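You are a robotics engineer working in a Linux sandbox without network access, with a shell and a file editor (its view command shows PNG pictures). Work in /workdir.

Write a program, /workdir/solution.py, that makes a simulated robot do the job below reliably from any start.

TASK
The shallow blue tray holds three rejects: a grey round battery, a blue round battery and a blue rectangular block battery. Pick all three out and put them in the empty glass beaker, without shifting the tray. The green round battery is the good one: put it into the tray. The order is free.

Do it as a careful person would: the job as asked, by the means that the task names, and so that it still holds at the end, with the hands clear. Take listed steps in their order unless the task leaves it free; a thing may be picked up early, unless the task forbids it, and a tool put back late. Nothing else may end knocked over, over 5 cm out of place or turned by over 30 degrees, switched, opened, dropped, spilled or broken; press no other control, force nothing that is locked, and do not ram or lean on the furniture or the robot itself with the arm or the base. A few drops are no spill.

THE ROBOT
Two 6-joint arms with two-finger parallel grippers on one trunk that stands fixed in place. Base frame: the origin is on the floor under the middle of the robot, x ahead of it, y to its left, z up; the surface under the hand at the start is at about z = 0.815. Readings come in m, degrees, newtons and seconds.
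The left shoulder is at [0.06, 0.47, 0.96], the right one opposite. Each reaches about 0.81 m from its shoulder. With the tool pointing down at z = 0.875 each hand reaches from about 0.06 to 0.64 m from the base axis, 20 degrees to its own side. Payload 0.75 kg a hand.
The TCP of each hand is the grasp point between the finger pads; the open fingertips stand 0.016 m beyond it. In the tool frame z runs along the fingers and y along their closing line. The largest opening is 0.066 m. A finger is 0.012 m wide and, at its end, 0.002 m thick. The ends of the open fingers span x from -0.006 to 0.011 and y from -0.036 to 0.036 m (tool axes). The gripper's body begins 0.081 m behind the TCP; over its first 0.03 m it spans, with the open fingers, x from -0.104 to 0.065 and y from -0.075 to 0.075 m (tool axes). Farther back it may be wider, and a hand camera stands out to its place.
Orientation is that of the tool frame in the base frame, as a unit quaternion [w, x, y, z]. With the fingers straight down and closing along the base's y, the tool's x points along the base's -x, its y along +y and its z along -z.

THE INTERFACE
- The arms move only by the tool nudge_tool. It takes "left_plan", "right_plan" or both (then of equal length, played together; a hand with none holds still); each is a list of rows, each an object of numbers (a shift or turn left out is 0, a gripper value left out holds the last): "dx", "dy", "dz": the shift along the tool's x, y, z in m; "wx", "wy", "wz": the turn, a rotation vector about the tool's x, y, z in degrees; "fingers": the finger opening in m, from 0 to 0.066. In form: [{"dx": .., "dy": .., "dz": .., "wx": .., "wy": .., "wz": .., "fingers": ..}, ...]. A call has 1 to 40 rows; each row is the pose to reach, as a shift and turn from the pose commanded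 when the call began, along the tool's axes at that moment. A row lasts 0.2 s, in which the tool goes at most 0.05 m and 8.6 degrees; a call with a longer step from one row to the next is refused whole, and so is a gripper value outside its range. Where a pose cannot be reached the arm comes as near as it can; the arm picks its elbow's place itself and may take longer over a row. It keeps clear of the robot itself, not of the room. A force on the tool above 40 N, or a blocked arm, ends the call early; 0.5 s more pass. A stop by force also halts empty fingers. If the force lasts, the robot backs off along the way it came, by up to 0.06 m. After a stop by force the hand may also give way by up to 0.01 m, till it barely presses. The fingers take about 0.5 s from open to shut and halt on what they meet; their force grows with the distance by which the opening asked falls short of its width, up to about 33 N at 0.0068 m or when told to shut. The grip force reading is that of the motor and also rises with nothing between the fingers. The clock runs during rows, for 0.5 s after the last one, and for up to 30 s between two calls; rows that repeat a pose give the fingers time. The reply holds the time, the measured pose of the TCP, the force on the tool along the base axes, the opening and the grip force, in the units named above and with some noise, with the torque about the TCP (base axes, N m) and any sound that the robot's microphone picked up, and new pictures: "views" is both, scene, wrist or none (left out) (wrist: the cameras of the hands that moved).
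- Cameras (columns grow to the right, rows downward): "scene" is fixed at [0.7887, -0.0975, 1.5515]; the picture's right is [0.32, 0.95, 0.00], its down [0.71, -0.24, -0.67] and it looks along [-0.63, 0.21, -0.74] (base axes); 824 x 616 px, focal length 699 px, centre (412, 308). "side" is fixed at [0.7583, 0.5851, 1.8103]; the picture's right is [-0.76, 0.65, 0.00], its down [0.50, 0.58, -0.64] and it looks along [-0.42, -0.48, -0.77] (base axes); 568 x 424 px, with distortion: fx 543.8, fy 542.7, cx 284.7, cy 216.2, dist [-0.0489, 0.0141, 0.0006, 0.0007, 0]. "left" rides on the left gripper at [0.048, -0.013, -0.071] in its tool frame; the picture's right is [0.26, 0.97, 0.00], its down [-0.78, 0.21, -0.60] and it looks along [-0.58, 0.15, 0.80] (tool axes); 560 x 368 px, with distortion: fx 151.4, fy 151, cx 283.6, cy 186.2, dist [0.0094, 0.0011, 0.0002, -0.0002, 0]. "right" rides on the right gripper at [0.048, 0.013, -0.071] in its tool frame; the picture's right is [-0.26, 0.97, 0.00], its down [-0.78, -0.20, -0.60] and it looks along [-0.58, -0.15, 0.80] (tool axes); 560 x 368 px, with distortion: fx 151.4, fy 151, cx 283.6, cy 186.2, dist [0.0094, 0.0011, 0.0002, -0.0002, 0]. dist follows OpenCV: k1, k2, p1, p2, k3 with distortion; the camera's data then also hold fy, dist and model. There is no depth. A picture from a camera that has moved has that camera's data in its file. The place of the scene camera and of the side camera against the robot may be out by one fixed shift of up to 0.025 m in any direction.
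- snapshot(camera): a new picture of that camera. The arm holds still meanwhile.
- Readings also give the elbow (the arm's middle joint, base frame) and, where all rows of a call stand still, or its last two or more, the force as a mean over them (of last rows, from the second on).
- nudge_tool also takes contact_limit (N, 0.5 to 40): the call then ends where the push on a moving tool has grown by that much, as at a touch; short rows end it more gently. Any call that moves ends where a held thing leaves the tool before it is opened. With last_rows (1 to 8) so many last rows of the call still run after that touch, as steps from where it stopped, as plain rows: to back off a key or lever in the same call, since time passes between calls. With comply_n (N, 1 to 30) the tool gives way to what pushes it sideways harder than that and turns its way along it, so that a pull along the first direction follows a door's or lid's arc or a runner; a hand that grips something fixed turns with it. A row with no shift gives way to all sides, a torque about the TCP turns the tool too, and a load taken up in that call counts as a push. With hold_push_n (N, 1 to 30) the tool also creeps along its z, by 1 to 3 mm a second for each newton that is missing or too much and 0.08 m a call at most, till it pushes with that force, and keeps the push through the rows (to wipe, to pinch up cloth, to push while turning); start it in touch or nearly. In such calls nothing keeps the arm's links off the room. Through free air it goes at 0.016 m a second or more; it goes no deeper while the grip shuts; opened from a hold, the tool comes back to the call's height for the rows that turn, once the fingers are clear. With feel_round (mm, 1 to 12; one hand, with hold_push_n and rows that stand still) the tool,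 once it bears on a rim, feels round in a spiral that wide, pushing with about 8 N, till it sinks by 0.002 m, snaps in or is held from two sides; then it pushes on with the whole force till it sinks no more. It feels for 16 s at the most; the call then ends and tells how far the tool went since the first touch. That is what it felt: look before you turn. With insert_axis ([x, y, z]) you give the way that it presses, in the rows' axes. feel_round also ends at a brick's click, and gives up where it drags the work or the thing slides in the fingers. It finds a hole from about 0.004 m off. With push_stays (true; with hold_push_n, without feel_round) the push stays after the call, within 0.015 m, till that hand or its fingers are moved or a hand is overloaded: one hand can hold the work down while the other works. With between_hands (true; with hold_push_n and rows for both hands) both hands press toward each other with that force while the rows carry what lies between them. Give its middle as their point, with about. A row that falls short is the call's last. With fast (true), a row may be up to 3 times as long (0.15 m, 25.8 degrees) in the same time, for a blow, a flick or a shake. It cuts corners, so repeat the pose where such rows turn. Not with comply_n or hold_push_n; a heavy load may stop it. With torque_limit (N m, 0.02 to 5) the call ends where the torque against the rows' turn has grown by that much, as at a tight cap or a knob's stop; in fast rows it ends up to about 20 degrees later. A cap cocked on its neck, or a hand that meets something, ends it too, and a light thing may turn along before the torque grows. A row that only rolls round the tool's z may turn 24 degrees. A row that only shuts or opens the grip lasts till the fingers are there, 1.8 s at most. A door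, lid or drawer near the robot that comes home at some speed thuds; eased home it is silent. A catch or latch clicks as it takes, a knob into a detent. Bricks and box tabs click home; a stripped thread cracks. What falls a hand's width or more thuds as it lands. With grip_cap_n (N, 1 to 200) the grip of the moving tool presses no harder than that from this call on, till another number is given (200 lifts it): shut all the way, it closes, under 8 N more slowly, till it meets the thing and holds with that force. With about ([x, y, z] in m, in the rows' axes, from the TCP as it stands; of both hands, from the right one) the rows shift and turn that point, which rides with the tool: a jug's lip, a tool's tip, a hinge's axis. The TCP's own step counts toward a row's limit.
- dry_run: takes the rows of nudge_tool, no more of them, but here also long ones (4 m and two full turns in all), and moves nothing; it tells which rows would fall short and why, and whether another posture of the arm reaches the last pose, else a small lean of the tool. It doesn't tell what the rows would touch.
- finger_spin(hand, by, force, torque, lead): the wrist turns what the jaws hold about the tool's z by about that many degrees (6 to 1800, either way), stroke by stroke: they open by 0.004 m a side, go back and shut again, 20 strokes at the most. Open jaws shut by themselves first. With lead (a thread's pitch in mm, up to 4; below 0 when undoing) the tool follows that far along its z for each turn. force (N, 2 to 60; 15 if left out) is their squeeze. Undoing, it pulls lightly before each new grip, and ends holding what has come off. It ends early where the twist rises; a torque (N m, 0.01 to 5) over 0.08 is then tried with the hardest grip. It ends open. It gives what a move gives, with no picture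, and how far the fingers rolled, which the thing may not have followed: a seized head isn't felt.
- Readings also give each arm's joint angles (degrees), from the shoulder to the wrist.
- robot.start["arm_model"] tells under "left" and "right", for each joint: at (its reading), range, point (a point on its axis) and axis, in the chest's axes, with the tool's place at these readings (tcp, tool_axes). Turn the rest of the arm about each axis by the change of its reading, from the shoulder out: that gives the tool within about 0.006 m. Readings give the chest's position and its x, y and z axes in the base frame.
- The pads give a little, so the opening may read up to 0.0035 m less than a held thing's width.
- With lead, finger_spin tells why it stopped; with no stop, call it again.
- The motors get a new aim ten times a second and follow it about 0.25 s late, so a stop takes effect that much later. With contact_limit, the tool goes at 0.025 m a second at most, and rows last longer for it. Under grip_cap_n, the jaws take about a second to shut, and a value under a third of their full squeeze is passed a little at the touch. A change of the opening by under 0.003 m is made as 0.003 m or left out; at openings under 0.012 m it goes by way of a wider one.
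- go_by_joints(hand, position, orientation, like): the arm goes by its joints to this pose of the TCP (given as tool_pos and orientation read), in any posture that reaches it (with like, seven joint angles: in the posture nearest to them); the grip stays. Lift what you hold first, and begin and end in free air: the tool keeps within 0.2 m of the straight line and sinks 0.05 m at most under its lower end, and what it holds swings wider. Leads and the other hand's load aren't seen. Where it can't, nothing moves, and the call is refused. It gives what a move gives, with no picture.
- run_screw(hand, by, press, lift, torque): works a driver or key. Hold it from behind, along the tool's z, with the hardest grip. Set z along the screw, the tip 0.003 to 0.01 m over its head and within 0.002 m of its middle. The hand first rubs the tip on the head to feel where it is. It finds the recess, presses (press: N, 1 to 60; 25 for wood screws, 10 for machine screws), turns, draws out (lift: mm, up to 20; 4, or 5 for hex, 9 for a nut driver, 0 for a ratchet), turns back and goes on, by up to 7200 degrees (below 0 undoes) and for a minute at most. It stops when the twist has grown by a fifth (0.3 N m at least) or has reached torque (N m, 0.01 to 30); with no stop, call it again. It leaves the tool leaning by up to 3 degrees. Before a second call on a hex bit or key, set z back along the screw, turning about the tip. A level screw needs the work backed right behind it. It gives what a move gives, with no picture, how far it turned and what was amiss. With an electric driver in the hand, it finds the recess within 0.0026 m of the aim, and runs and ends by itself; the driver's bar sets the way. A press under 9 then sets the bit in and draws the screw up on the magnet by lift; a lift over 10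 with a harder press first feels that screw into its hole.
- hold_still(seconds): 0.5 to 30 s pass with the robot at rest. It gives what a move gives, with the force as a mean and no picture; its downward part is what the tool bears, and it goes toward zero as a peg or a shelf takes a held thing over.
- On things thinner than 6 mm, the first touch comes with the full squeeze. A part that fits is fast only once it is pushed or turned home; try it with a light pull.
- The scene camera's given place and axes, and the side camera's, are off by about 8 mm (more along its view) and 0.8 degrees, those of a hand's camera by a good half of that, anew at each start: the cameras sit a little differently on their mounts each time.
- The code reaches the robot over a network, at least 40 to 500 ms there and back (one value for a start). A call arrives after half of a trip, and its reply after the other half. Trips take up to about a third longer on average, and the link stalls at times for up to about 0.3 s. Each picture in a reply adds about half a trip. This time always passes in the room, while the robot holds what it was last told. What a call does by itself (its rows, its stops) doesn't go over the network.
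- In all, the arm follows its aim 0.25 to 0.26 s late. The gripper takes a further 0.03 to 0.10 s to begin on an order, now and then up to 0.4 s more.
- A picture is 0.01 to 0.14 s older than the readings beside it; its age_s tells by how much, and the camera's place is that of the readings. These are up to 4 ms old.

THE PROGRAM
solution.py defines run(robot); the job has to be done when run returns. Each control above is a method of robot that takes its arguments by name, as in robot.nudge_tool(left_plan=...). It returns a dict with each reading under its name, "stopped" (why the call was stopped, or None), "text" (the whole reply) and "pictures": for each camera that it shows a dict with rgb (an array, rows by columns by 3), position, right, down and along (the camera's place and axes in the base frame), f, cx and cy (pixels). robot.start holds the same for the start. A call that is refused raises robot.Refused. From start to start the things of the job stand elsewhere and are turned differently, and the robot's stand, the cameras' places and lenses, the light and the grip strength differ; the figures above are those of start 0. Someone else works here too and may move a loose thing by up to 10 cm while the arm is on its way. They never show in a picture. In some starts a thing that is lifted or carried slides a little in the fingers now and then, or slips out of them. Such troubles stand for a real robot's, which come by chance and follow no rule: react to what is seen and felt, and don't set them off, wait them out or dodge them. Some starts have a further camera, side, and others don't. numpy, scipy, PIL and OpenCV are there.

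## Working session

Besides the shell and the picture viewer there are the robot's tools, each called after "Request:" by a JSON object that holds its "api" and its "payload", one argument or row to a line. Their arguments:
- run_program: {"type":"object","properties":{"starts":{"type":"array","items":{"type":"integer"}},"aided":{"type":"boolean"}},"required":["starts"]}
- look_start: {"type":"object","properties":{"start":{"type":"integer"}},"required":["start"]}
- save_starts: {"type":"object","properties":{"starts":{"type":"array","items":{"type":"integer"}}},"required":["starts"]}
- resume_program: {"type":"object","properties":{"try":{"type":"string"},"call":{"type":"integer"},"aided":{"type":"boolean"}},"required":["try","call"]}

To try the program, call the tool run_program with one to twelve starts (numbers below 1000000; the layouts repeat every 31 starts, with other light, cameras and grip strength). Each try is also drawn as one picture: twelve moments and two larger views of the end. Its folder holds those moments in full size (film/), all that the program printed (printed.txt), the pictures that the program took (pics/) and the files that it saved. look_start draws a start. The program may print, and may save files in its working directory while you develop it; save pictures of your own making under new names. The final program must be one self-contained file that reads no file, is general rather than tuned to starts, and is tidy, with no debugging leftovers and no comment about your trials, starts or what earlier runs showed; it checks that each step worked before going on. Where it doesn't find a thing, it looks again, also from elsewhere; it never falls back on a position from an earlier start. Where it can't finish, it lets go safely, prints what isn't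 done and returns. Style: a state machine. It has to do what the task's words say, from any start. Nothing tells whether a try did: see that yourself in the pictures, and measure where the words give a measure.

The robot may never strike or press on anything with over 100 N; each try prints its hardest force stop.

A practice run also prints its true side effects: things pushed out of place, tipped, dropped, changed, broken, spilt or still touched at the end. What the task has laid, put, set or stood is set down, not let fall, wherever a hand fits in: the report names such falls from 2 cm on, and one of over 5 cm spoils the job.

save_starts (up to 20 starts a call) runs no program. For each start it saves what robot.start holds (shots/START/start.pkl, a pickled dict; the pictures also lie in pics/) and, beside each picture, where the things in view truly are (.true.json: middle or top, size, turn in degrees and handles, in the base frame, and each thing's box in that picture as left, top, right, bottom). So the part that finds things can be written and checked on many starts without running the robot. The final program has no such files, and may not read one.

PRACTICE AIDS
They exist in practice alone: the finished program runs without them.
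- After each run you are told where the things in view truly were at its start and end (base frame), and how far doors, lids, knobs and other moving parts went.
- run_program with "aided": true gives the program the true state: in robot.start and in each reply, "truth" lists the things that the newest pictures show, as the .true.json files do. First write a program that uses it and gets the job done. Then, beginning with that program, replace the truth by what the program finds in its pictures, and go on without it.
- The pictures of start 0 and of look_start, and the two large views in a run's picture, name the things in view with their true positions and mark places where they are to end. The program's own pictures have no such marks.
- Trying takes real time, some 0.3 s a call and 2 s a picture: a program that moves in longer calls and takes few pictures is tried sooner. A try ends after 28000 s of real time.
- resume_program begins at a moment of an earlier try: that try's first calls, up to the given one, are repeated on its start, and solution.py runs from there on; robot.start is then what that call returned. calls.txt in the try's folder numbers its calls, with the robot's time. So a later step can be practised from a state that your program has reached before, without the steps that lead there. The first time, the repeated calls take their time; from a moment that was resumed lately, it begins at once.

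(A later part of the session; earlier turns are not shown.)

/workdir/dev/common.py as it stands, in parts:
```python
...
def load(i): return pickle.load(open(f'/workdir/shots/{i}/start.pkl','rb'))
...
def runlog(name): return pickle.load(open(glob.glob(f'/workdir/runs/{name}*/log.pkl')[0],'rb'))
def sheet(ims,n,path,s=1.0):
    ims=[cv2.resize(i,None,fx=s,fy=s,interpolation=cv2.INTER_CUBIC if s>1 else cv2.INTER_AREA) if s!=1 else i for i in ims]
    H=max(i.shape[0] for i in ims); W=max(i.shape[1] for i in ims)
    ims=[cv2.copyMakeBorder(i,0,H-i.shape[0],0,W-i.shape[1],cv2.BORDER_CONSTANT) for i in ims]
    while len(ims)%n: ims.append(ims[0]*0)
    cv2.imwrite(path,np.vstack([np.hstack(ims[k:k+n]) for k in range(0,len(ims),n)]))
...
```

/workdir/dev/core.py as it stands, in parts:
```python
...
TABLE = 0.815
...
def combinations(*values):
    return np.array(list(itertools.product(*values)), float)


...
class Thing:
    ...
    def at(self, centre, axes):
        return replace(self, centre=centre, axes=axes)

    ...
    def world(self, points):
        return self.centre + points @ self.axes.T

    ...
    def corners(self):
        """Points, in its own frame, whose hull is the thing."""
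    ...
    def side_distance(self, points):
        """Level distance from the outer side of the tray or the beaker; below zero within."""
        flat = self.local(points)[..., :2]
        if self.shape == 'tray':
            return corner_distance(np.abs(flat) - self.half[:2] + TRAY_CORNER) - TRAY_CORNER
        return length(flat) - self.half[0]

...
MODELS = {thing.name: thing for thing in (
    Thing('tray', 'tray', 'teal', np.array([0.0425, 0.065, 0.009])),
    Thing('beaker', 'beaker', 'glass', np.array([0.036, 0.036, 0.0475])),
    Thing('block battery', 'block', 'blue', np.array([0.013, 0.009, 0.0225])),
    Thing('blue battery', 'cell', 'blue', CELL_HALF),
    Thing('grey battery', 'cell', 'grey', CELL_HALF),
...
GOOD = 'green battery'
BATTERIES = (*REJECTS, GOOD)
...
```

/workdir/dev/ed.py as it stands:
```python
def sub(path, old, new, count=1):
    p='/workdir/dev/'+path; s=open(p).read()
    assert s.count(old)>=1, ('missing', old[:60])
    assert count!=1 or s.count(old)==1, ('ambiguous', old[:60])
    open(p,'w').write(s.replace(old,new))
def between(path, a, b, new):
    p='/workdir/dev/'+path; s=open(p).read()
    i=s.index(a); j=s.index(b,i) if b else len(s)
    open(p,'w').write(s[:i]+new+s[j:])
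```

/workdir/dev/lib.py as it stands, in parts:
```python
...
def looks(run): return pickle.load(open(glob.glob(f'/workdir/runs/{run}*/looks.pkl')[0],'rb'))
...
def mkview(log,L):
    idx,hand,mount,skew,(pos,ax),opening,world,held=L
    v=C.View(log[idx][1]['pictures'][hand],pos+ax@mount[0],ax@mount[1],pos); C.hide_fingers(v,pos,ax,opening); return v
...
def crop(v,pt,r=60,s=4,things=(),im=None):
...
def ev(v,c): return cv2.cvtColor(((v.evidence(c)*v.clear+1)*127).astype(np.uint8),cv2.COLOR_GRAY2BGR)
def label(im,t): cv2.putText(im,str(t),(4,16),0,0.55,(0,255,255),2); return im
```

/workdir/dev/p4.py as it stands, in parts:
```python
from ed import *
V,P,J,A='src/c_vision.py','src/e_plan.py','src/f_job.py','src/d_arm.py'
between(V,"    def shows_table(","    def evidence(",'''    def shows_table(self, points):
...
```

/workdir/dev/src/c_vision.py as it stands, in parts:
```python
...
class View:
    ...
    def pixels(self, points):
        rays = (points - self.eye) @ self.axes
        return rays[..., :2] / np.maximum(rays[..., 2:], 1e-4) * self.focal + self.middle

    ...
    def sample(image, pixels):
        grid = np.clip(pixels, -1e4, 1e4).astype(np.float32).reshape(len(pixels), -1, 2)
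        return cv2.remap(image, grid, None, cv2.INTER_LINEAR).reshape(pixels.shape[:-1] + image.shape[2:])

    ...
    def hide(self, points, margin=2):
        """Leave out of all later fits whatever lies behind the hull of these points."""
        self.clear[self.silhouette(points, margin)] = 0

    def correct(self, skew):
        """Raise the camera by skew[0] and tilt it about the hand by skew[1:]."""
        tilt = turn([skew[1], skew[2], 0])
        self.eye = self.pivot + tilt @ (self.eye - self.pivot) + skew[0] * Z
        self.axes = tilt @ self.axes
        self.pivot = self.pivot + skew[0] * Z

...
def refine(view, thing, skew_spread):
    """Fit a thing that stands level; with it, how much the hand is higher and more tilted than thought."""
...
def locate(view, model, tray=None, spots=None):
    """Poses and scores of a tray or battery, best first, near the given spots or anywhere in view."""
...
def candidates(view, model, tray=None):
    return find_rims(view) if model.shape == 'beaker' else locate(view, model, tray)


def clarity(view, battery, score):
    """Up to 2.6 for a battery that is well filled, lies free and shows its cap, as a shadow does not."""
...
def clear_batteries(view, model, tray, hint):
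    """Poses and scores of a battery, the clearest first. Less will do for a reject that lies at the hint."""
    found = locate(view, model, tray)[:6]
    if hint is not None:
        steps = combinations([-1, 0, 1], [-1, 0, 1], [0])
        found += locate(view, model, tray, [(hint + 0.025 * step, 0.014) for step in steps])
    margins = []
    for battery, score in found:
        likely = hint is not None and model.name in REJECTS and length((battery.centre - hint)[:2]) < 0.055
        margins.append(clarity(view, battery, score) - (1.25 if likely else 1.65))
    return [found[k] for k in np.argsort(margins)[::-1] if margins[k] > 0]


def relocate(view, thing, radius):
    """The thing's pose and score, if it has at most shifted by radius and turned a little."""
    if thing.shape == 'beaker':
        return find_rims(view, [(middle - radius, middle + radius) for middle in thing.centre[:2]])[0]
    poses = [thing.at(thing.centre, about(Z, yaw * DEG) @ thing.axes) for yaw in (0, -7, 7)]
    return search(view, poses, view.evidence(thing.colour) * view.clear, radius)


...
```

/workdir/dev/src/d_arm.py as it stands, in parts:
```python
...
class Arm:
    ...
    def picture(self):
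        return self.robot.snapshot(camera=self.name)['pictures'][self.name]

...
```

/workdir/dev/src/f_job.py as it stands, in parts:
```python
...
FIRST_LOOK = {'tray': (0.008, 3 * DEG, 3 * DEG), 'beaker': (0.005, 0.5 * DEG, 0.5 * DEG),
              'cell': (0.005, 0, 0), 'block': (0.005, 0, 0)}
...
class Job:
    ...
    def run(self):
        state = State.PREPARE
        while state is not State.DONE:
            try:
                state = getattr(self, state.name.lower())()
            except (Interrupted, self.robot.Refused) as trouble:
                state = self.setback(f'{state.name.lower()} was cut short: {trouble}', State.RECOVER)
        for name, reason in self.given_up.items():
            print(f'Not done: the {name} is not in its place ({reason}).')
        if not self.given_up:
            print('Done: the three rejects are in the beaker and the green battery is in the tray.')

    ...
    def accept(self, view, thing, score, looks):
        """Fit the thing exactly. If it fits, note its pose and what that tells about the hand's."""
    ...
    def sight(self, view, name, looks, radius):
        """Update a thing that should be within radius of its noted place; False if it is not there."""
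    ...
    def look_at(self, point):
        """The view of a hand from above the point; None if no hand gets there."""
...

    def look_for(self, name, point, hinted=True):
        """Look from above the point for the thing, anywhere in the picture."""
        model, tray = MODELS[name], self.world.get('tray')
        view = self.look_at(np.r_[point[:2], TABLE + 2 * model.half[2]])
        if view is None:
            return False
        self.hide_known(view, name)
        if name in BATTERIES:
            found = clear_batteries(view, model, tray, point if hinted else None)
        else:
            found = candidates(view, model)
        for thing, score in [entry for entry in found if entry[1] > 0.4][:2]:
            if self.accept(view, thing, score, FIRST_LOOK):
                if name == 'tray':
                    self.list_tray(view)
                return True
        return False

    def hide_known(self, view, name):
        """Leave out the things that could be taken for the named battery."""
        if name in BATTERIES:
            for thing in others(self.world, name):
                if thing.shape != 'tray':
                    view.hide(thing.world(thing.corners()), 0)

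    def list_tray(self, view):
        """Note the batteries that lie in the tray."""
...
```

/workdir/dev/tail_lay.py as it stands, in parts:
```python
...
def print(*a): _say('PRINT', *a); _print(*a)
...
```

View /workdir/out/a.jpg

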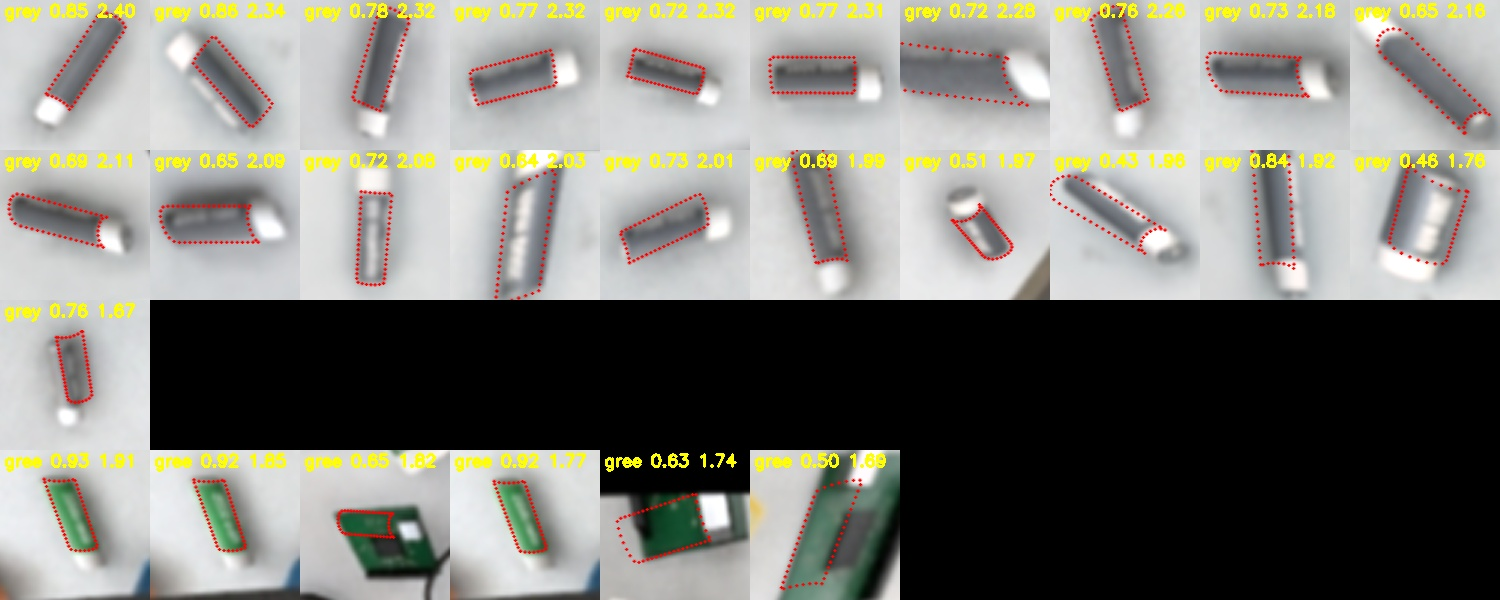

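```bash
cd /workdir/dev; cat > t10.py <<'EOF'
from lib import *
res=pickle.load(open('/tmp/hits2.pkl','rb'))
G=[];last=None
for r in res:
    run,L,name,c,a,s,d=r[:7]
    if name!=C.GOOD: continue
    if last!=run: log=pickle.load(open(f'/workdir/runs/{run}/log.pkl','rb')); last=run
    v=mkview(log,L); t=C.MODELS[name].at(c,a)
    g=v.sample(v.rgb,v.pixels(t.world(C.combinations(np.linspace(-.02,.01,7),[-.004,0,.004],[.004]))))[:,1]
    G.append((d<0.06,np.percentile(g,25),np.median(g),s))
G=np.array(G); print('true',np.percentile(G[G[:,0]==1,1],[0,5,25,50])*100,np.percentile(G[G[:,0]==1,2],[0,5,25,50])*100); print('false',np.sort(G[G[:,0]==0,2])*100)
run='017_start18'; log=runlog(run); L=[L for L in looks(run) if L[0]==111][0]; v=mkview(log,L); W=L[6]; tray=C.MODELS['tray'].at(*W['tray'])
ims=[]
for t,s in C.locate(v,C.MODELS['grey battery'],tray)[:4]: ims.append(label(crop(v,t.centre,40,3,[(t,(0,0,255))]),f'{s:.2f} {C.clarity(v,t,s):.2f} {t.on_tray_floor}'))
sheet(ims,4,'../out/a.jpg')
EOF
python t10.py
```

```text
true [36.9 41.1 50.2 56.9] [56.3 59.1 64.8 68.2]
false [14.7 15.6 22.6 25.5 28.1 30.4 30.8 31.3 31.8 32.4 34.1 34.6 35.7 39.2 39.3 41.1 41.5 42.1 42.6 43.  44.4 44.5 45.6 47.6 48.2 50.9 54.3 72.1 72.7]
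```

View /workdir/out/a.jpg

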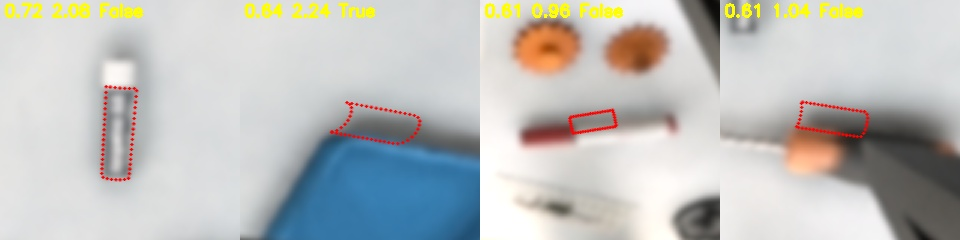

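```bash
cd /workdir/runs; for d in 01[1-8]*; do grep -m1 "accept green" $d/trace.txt 2>/dev/null| awk '{print $5}'; done | sort | tr '\n' ' '; echo; grep -h -B1 "accept green" 01[6-8]*/trace.txt | grep accept | awk '{print $5}' | sort | head -20 | tr '\n' ' '
```

```text
0.88 0.88 0.89 0.89 0.9 0.9 0.9 0.91 0.91 0.91 0.92 0.92 0.93 0.93 0.93 0.93 0.93 0.94 0.94 0.94 0.94 0.94 0.95 0.95 0.95 0.96 0.96 0.97 0.97 0.99 0.99 
-0.2 0.66 0.73 0.73 0.78 0.79 0.8 0.81 0.82 0.83 0.83 0.84 0.86 0.86 0.86 0.86 0.87 0.87 0.87 0.88 
```

```bash
cd /workdir/dev; cat > p5.py <<'EOF'
from ed import *
V,P,J,A='src/c_vision.py','src/e_plan.py','src/f_job.py','src/d_arm.py'
sub(V,"""    margins = []
    for battery, score in found:
""","""    found = [entry for entry in found if entry[1] > (0.72 if model.name == GOOD else 0.4)]
    margins = []
    for battery, score in found:
""")
between(J,"    def look_for(","    def hide_known(",'''    def look_for(self, name, point, hinted=True):
        """Look from above the point for the thing, anywhere in the picture."""
        model = MODELS[name]
        view = self.look_at(np.r_[point[:2], TABLE + 2 * model.half[2]])
        if view is None:
            return False
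        if name not in BATTERIES:
            found = [entry for entry in candidates(view, model) if entry[1] > 0.4]
        else:
            if self.world['tray'].side_distance(point) > 0.03 or not self.sight(view, 'tray', FIRST_LOOK, 0.025):
                view.hide(self.world['tray'].world(self.world['tray'].corners()), 0)
            self.hide_known(view, name)
            found = clear_batteries(view, model, self.world['tray'], point if hinted else None)
        seen = any(self.accept(view, thing, score, FIRST_LOOK) for thing, score in found[:2])
        if seen and name == 'tray':
            self.list_tray(view)
        return seen

''')
sub(J,"""        if not self.given_up:
            print('Done""","""        if not self.given_up and not self.to_do:
            print('Done""")
EOF
python p5.py; python build.py tail_slip.py; grep -n "world.get('tray')\|world\['tray'\]" src/f_job.py | wc -l
```

```text
13
```

Request:
{"api": "run_program", "payload": {
  "starts": [31,35,38,39],
  "aided": true
}}

```text
start 31: the program ran to its end; ended at 739 s after 281 calls; force stops 0; side effects: none; picture: runs/020_start31/film.png
truly, at the start (base frame, m): block battery middle [0.499, 0.137, 0.843], turned 0.0 degrees; lab beaker middle [0.385, 0.142, 0.862], turned 156.0 degrees; rechargeable battery middle [0.49, 0.066, 0.826], turned 0.0 degrees; rechargeable battery middle [0.49, 0.098, 0.826], turned 0.0 degrees; rechargeable battery middle [0.297, -0.14, 0.822], turned -19.0 degrees; battery tray top [0.49, 0.1, 0.818], turned -90.0 degrees; battery tray middle [0.49, 0.1, 0.824], turned -90.0 degrees; tester spring contact middle [0.571, 0.207, 0.841], slid to -0.0 (shut 0.0, open 0.004); cross screwdriver middle [0.55, -0.13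, 0.83], turned -84.0 degrees; battery tester middle [0.62, 0.2, 0.829], turned -98.0 degrees; test key middle [0.642, 0.197, 0.844], slid to -0.0 (shut 0.0, open 0.002)
truly, at the end (base frame, m): block battery middle [0.472, 0.127, 0.828], turned 0.0 degrees; lab beaker middle [0.392, 0.209, 0.862], turned 159.0 degrees; rechargeable battery middle [0.49, 0.064, 0.826], turned 0.0 degrees; rechargeable battery middle [0.49, 0.096, 0.826], turned 0.0 degrees; rechargeable battery middle [0.297, -0.14, 0.822], turned -19.0 degrees; battery tray top [0.49, 0.1, 0.818], turned -90.0 degrees; spray bottle trigger middle [0.64, -0.423, 1.04], turned to -0.0 degrees (shut 0.0, open 20.0); music kit middle [0.359, -0.684, 0.827], turned -90.0 degrees; spray bottle middle [0.627, -0.389, 0.95], turned 110.0 degrees; kitchen scale tare button middle [0.564, 0.515, 0.834], slid to -0.0 (shut 0.0, open 0.002); plywood offcut middle [0.57, 0.46, 0.818], turned -40.0 degrees; tester spring contact middle [0.571, 0.207, 0.841], slid to -0.0 (shut 0.0, open 0.004)
truly, parts that move: tester spring contact slides from 0 (shut) to 4 (open) mm: -0 at the start, -0 to -0 on the way, -0 at the end; test key slides from 0 (shut) to 2 (open) mm: -0 at the start, -0 to -0 on the way, -0 at the end; kitchen scale tare button slides from 0 (shut) to 2 (open) mm: -0 at the start, -0 to -0 on the way, -0 at the end; spray bottle trigger turns from 0 (shut) to 20 (open) degrees: -0 at the start, -0 to -0 on the way, -0 at the end; right spring contact slides from 0 (shut) to 4 (open) mm: -0 at the start, -0 to -0 on the way, -0 at the end; left spring contact slides from 0 (shut) to 4 (open) mm: -0 at the start, -0 to -0 on the way, -0 at the end
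Setback: carry was cut short: inj
Setback: the fingers missed the block battery
Setback: the fingers missed the block battery
Setback: the fingers missed the block battery
Setback: the fingers missed the block battery
Setback: the fingers missed the block battery
Not done: the block battery is not in its place (too many setbacks).
Not done: the blue battery is not in its place (too many setbacks).
Not done: the grey battery is not in its place (too many setbacks).
Not done: the green battery is not in its place (too many setbacks).

start 35: the program ran to its end; ended at 762 s after 286 calls; force stops 0; side effects: none; picture: runs/020_start35/film.png
truly, at the start (base frame, m): block battery middle [0.499, -0.013, 0.843], turned 0.0 degrees; lab beaker middle [0.327, -0.148, 0.862], turned -175.0 degrees; rechargeable battery middle [0.49, -0.084, 0.826], turned 0.0 degrees; rechargeable battery middle [0.49, -0.052, 0.826], turned 0.0 degrees; rechargeable battery middle [0.457, -0.263, 0.822], turned 114.0 degrees; battery tray top [0.49, -0.05, 0.818], turned -90.0 degrees; battery tray middle [0.49, -0.05, 0.824], turned -90.0 degrees; tester spring contact middle [0.571, 0.057, 0.841], slid to -0.0 (shut 0.0, open 0.004); cross screwdriver middle [0.55, -0.28, 0.83], turned -84.0 degrees; battery tester middle [0.62, 0.05, 0.829], turned -98.0 degrees; test key middle [0.642, 0.047, 0.844], slid to -0.0 (shut 0.0, open 0.002)
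truly, at the end (base frame, m): block battery middle [0.511, 0.143, 0.824], turned -81.0 degrees; lab beaker middle [0.327, -0.148, 0.862], turned -175.0 degrees; rechargeable battery middle [0.49, -0.105, 0.826], turned 0.0 degrees; rechargeable battery middle [0.489, -0.076, 0.826], turned -1.0 degrees; rechargeable battery middle [0.457, -0.263, 0.822], turned 114.0 degrees; battery tray top [0.49, -0.05, 0.818], turned -90.0 degrees; kitchen scale tare button middle [0.564, 0.365, 0.834], slid to -0.0 (shut 0.0, open 0.002); spray bottle trigger middle [0.64, -0.573, 1.04], turned to -0.0 degrees (shut 0.0, open 20.0); spray bottle middle [0.627, -0.539, 0.95], turned 110.0 degrees; cross screwdriver middle [0.55, -0.28, 0.83], turned -84.0 degrees; plywood offcut middle [0.57, 0.31, 0.818], turned -40.0 degrees
truly, parts that move: tester spring contact slides from 0 (shut) to 4 (open) mm: -0 at the start, -0 to -0 on the way, -0 at the end; test key slides from 0 (shut) to 2 (open) mm: -0 at the start, -0 to -0 on the way, -0 at the end; kitchen scale tare button slides from 0 (shut) to 2 (open) mm: -0 at the start, -0 to -0 on the way, -0 at the end; spray bottle trigger turns from 0 (shut) to 20 (open) degrees: -0 at the start, -0 to -0 on the way, -0 at the end; right spring contact slides from 0 (shut) to 4 (open) mm: -0 at the start, -0 to -0 on the way, -0 at the end; left spring contact slides from 0 (shut) to 4 (open) mm: -0 at the start, -0 to -0 on the way, -0 at the end; charger switch turns from -12 (shut) to 12 (open) degrees: -12 at the start, -12 to -12 on the way, -12 at the end
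Setback: carry was cut short: inj
Setback: the fingers missed the block battery
Setback: the fingers missed the block battery
Setback: the block battery is no longer where it was
Setback: the fingers missed the block battery
Setback: the block battery is no longer where it was
Setback: the block battery is no longer where it was
Setback: the block battery is no longer where it was
Setback: the fingers missed the block battery
Setback: the fingers missed the block battery
Setback: the fingers missed the block battery
Setback: the fingers missed the block battery
Setback: the fingers missed the block battery
Not done: the block battery is not in its place (too many setbacks).
Not done: the blue battery is not in its place (too many setbacks).
Not done: the grey battery is not in its place (too many setbacks).
Not done: the green battery is not in its place (too many setbacks).

start 38: the program ran to its end; ended at 420 s after 208 calls; force stops 0; side effects: none; picture: runs/020_start38/film.png
truly, at the start (base frame, m): block battery middle [0.499, 0.087, 0.843], turned 0.0 degrees; lab beaker middle [0.303, 0.124, 0.862], turned 172.0 degrees; rechargeable battery middle [0.49, 0.016, 0.826], turned 0.0 degrees; rechargeable battery middle [0.49, 0.048, 0.826], turned 0.0 degrees; rechargeable battery middle [0.352, -0.208, 0.822], turned -58.0 degrees; battery tray top [0.49, 0.05, 0.818], turned -90.0 degrees; battery tray middle [0.49, 0.05, 0.824], turned -90.0 degrees; cross screwdriver middle [0.55, -0.18, 0.83], turned -84.0 degrees; tester spring contact middle [0.571, 0.157, 0.841], slid to -0.0 (shut 0.0, open 0.004)
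truly, at the end (base frame, m): block battery middle [0.303, 0.121, 0.843], turned -27.0 degrees; lab beaker middle [0.3, 0.13, 0.862], turned 173.0 degrees; rechargeable battery middle [0.277, 0.137, 0.844], turned -117.0 degrees; rechargeable battery middle [0.49, 0.053, 0.826], turned -136.0 degrees; battery tray top [0.488, 0.05, 0.818], turned -89.0 degrees; spray bottle trigger middle [0.64, -0.473, 1.04], turned to -0.0 degrees (shut 0.0, open 20.0); kitchen scale tare button middle [0.564, 0.465, 0.834], slid to -0.0 (shut 0.0, open 0.002); spray bottle middle [0.627, -0.439, 0.95], turned 110.0 degrees; plywood offcut middle [0.57, 0.41, 0.818], turned -40.0 degrees; music kit middle [0.359, -0.734, 0.827], turned -90.0 degrees
truly, parts that move: tester spring contact slides from 0 (shut) to 4 (open) mm: -0 at the start, -0 to -0 on the way, -0 at the end; kitchen scale tare button slides from 0 (shut) to 2 (open) mm: -0 at the start, -0 to -0 on the way, -0 at the end; spray bottle trigger turns from 0 (shut) to 20 (open) degrees: -0 at the start, -0 to -0 on the way, -0 at the end; test key slides from 0 (shut) to 2 (open) mm: -0 at the start, -0 to -0 on the way, -0 at the end; right spring contact slides from 0 (shut) to 4 (open) mm: -0 at the start, -0 to -0 on the way, -0 at the end; left spring contact slides from 0 (shut) to 4 (open) mm: -0 at the start, -0 to -0 on the way, -0 at the end; charger switch turns from -12 (shut) to 12 (open) degrees: -12 at the start, -12 to -12 on the way, -12 at the end
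Setback: carry was cut short: inj
Setback: carry was cut short: inj
Setback: carry was cut short: stopped in row 6 (left hand): the held thing left the tool; the commanded pose is now the measured one
Setback: grasp was cut short: stopped in row 2 (left hand): the held thing left the tool; the commanded pose is now the measured one
Done: the three rejects are in the beaker and the green battery is in the tray.

start 39: the program ran to its end; ended at 373 s after 210 calls; force stops 0; side effects: none; picture: runs/020_start39/film.png
truly, at the start (base frame, m): block battery middle [0.499, 0.137, 0.843], turned 0.0 degrees; lab beaker middle [0.368, 0.211, 0.862], turned 16.0 degrees; rechargeable battery middle [0.49, 0.066, 0.826], turned 0.0 degrees; rechargeable battery middle [0.49, 0.098, 0.826], turned 0.0 degrees; rechargeable battery middle [0.344, 0.003, 0.822], turned 88.0 degrees; battery tray top [0.49, 0.1, 0.818], turned -90.0 degrees; battery tray middle [0.49, 0.1, 0.824], turned -90.0 degrees; cross screwdriver middle [0.55, -0.13, 0.83], turned -84.0 degrees; tester spring contact middle [0.571, 0.207, 0.841], slid to -0.0 (shut 0.0, open 0.004); battery tester middle [0.62, 0.2, 0.829], turned -98.0 degrees
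truly, at the end (base frame, m): block battery middle [0.382, 0.206, 0.843], turned -23.0 degrees; lab beaker middle [0.367, 0.212, 0.862], turned 16.0 degrees; rechargeable battery middle [0.354, 0.225, 0.856], turned 136.0 degrees; rechargeable battery middle [0.361, 0.217, 0.826], turned -134.0 degrees; rechargeable battery middle [0.482, 0.099, 0.826], turned 102.0 degrees; battery tray top [0.49, 0.099, 0.818], turned -90.0 degrees; spray bottle trigger middle [0.64, -0.423, 1.04], turned to -0.0 degrees (shut 0.0, open 20.0); music kit middle [0.359, -0.684, 0.827], turned -90.0 degrees; spray bottle middle [0.627, -0.389, 0.95], turned 110.0 degrees; kitchen scale tare button middle [0.564, 0.515, 0.834], slid to -0.0 (shut 0.0, open 0.002); plywood offcut middle [0.57, 0.46, 0.818], turned -40.0 degrees; tester spring contact middle [0.571, 0.207, 0.841], slid to -0.0 (shut 0.0, open 0.004)
truly, parts that move: tester spring contact slides from 0 (shut) to 4 (open) mm: -0 at the start, -0 to -0 on the way, -0 at the end; kitchen scale tare button slides from 0 (shut) to 2 (open) mm: -0 at the start, -0 to -0 on the way, -0 at the end; spray bottle trigger turns from 0 (shut) to 20 (open) degrees: -0 at the start, -0 to -0 on the way, -0 at the end; test key slides from 0 (shut) to 2 (open) mm: -0 at the start, -0 to -0 on the way, -0 at the end; right spring contact slides from 0 (shut) to 4 (open) mm: -0 at the start, -0 to -0 on the way, -0 at the end; left spring contact slides from 0 (shut) to 4 (open) mm: -0 at the start, -0 to -0 on the way, -0 at the end; charger switch turns from -12 (shut) to 12 (open) degrees: -12 at the start, -12 to -12 on the way, -12 at the end
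Setback: carry was cut short: inj
Setback: carry was cut short: inj
Setback: carry was cut short: inj
Done: the three rejects are in the beaker and the green battery is in the tray.
```

```bash
cd /workdir/dev; for r in 020_start31 020_start35; do echo $r; awk '/inj/{f=1} f' /workdir/runs/$r/trace.txt | grep -v "travel\|lift lag\|restate\|tray" | cut -c1-175 | sed -n 1,34p; done
```

```text
020_start31
[29] PRINT Setback: carry was cut short: inj
[30] == RECOVER -> SURVEY left block battery t 61 w 0.0  
[34]   refine block battery [473.2 137.7 841. ] -3.1 moved [ 0.6 -1.7] skew [-0.  0.  0.] share 0.68
[34]   refine block battery [472.9 125.9 827.5] -1.6 moved [ 2.4 -1.6] skew [-0.  0.  0.] share 0.55
[34]   refine block battery [465.5 126.  831.5] 89.7 moved [-1.1 -1.5] skew [ 0.  0. -0.] share 0.54
[34]   refine block battery [473.2 137.7 841. ] -3.3 moved [-0.  0.] skew [-0.  0.  0.] share 0.68
[34]   accept block battery 0.75 True armskew [-3.6 -2.9  0.2]
[34]   refine blue battery [487.3  90.9 825.5] -2.1 moved [-1.2 -0.5] skew [ 0. -0. -0.] share 0.77
[34]   accept blue battery 0.81 True armskew [-3.6 -2.9  0.2]
[34]   refine grey battery [485.8  59.3 825.5] -2.1 moved [-0.8 -2.1] skew [-0.  0. -0.] share 0.68
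[34]   accept grey battery 0.88 True armskew [-3.6 -2.9  0.2]
[35]   refine beaker [383.  140.7 862.5] 0.0 moved [ 0.5 -0.5] skew [5.7 0.  0.1] share 0.93
[35]   accept beaker 0.89 True armskew [ 2.1 -2.8  0.3]
[35] == SURVEY -> CHOOSE left block battery t 80 w 0.066  
[35] == CHOOSE -> APPROACH left block battery t 80 w 0.066 cost 1.6 lean 6 roll 0 
[36]   refine block battery [467.8 135.2 841. ] 88.6 moved [ 0.6 -0.4] skew [-0.  0. -0.] share 0.49
[36]   refine block battery [471.9 129.7 827.5] -2.6 moved [0.7 0.1] skew [-0.  0. -0.] share 0.64
[36]   refine block battery [473.8 128.7 831.5] 88.3 moved [ 0.6 -0.9] skew [-0.  0. -0.] share 0.41
[36]   refine block battery [471.9 129.7 827.5] -2.8 moved [-0. -0.] skew [-0.  0. -0.] share 0.64
[36]   accept block battery 0.71 True armskew [-0.8 -1.5  0.5]
[38] == APPROACH -> APPROACH left block battery t 85 w 0.0382  
[40]   refine block battery [472.1 144.1 841. ] -1.7 moved [-0.8  1. ] skew [ 0. -0.  0.] share 0.57
[40]   refine block battery [473.4 130.4 827.5] -1.1 moved [ 2.5 -0.6] skew [-0. -0.  0.] share 0.58
[40]   refine block battery [476.7 121.  831.5] 88.8 moved [-0.2 -0.1] skew [-0.  0.  0.] share 0.41
[40]   refine block battery [472.1 144.1 841. ] -1.6 moved [0. 0.] skew [ 0. -0.  0.] share 0.57
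[40]   accept block battery 0.78 True armskew [-0.1 -0.8  0.4]
[42] == APPROACH -> APPROACH left block battery t 99 w 0.0352  
[44]   refine block battery [464.  141.2 841. ] -2.6 moved [-0.1  2.2] skew [0. 0. 0.] share 0.57
[44]   refine block battery [468.4 130.5 827.5] -2.0 moved [-1.7 -0.6] skew [-0.  0. -0.] share 0.52
[44]   refine block battery [473.1 129.5 831.5] 87.6 moved [ 1.  -1.6] skew [0. 0. 0.] share 0.43
[44]   refine block battery [464.  141.2 841. ] -3.1 moved [0. 0.] skew [0. 0. 0.] share 0.56
[44]   accept block battery 0.69 True armskew [-0.7 -1.6  0.9]
[46] == APPROACH -> GRASP left block battery t 110 w 0.0382  
[47]   creep 0.028 off [ 0.1 -1.4 24.6] lean 3.1 lag [-0.06 -0.3  -0.51  0.09 -0.02  0.23] [0 1 1 1 0 1]
020_start35
[29] PRINT Setback: carry was cut short: inj
[31] == RECOVER -> SURVEY right block battery t 61 w 0.0  
[35]   refine block battery [479.1 -78.3 841. ] -3.8 moved [ 1.8 -0.4] skew [-0. -0. -0.] share 0.49
[35]   refine block battery [485.8 -82.1 827.5] 88.7 moved [-1.5 -2.2] skew [-0.  0. -0.] share 0.48
[35]   refine block battery [475.2 -77.7 831.5] -2.9 moved [-0.1  0.2] skew [ 0. -0. -0.] share 0.46
[35]   refine block battery [479.1 -78.2 841. ] -4.2 moved [0. 0.] skew [-0. -0. -0.] share 0.5
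[35]   accept block battery 0.69 True armskew [-1.3 -0.5 -3.1]
[35]   refine grey battery [ 485.3 -107.6  825.5] -1.9 moved [0.  0.2] skew [-0. -0.  0.] share 0.79
[35]   accept grey battery 0.81 True armskew [-1.3 -0.5 -3.1]
[37]   refine beaker [ 322.2 -155.3  862.5] -0.0 moved [ 0.9 -0.3] skew [5. 0. 0.] share 0.92
[37]   accept beaker 0.9 True armskew [ 3.7 -0.5 -3. ]
[39]   refine blue battery [523. 136. 822.] 9.9 moved [ 0.8 -0.7] skew [-0.3  0.   0. ] share 0.5
[39]   accept blue battery 0.62 True armskew [-0.3  0.   0. ]
[39] == SURVEY -> CHOOSE left block battery t 90 w 0.0659  
[40] == CHOOSE -> APPROACH right block battery t 96 w 0.0659 cost 1.9 lean 12 roll 0 
[41]   refine block battery [483.8 -81.5 841. ] -2.3 moved [-2.1 -1.9] skew [-0.  0. -0.] share 0.5
[41]   refine block battery [480.  -85.2 827.5] 86.6 moved [ 0.1 -1.6] skew [ 0.  0. -0.] share 0.46
[41]   refine block battery [493.2 -81.3 831.5] -6.7 moved [ 1.2 -1.7] skew [ 0.  0. -0.] share 0.43
[41]   refine block battery [493.1 -81.6 831.5] -5.8 moved [-0.  -0.3] skew [ 0.  0. -0.] share 0.43
[41]   accept block battery 0.46 True armskew [ 3.  -0.6 -4.1]
[43] == APPROACH -> GRASP right block battery t 102 w 0.0377  
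[44]   creep 0.028 off [-0.3  0.  26.1] lean 0.6 lag [ 0.17 -0.23 -0.55 -0.38 -0.06  0.17] [1 1 1 0 0 1]
[44]   refine block battery [498.1 -84.4 831.5] -4.2 moved [ 0.6 -0. ] skew [ 0.  0. -0.] share 0.54
[44]   accept block battery 0.33 True armskew [ 3.8 -0.5 -4. ]
[45]   creep 0.012 off [ 3.1  1.8 13.2] lean 0.3 lag [-0.08 -0.18 -0.46 -0.23  0.    0.13] [0 1 1 0 0 0]
[45]   refine block battery [498.2 -84.4 831.5] -4.4 moved [-0.2 -0.4] skew [ 0.  0. -0.] share 0.42
[45]   accept block battery 0.36 True armskew [ 4.3 -0.4 -3.8]
[45]   line_up True off [ 2.9  1.8 13.7] lag [-0.08 -0.18 -0.46 -0.23  0.    0.13] [0 1 1 0 0 0]
[48]   sink left -0.9 off [ 1.5 -1.9 -0.9] lag [-2.2  -0.18] 
[52] PRINT Setback: the fingers missed the block battery
[52] == GRASP -> SURVEY right block battery t 120 w 0.0377  [('battery', [0.49, -0.05, 0.824]), ('lab bea', [0.327, -0.148, 0.862])]
[57]   refine block battery [480.1 -81.9 841. ] -4.9 moved [ 1. -1.] skew [ 0.  0. -0.] share 0.57
[57]   refine block battery [478.8 -76.1 827.5] 85.2 moved [-0.3  0.8] skew [-0. -0. -0.] share 0.35
[57]   refine block battery [476.  -81.9 831.5] -3.7 moved [-1.  1.] skew [ 0.  0. -0.] share 0.52
```

```bash
cd /workdir/dev; cat > t11.py <<'EOF'
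from lib import *
ims=[]; M=C.MODELS['block battery']; cols=[(0,0,255),(0,255,0),(0,255,255)]
for run,idxs in (('020_start31',(34,36,40,44)),('020_start35',(35,39,41))):
    log=runlog(run); LL=looks(run)
    for k,L in enumerate(LL):
        if L[0] not in idxs: continue
        W=LL[k+1][6]; v=mkview(log,L); tray=C.MODELS['tray'].at(*W['tray'])
        t,sk,_=C.refine(v,C.relocate(v,tray,0.03)[0],C.FIRST_LOOK['tray']) 
        if L[0]!=39: v.correct(sk); tray=t
        spot=(tray.centre,0.055) if L[0]!=39 else (np.array([.52,.14,.82]),0.03)
        R=C.locate(v,M,tray,[spot]); c=R[0][0].centre
        rest=lambda t:{22:0,9:1,13:2}[int(t.half_height*1000+0.01)]
        r=45 if L[4][0][2]>0.95 else 75
        ims+=[label(crop(v,c,r,270//r//2 if r==45 else 2,[(t,cols[rest(t)]) for t,s in R]),f'{L[0]} '+' '.join(f'{rest(t)}:{s:.2f}' for t,s in R)),crop(v,c,r,3 if r==45 else 2,im=ev(v,'blue'))]
sheet(ims,6,'../out/a.jpg')
EOF
python t11.py
```

```text
(no output)
```

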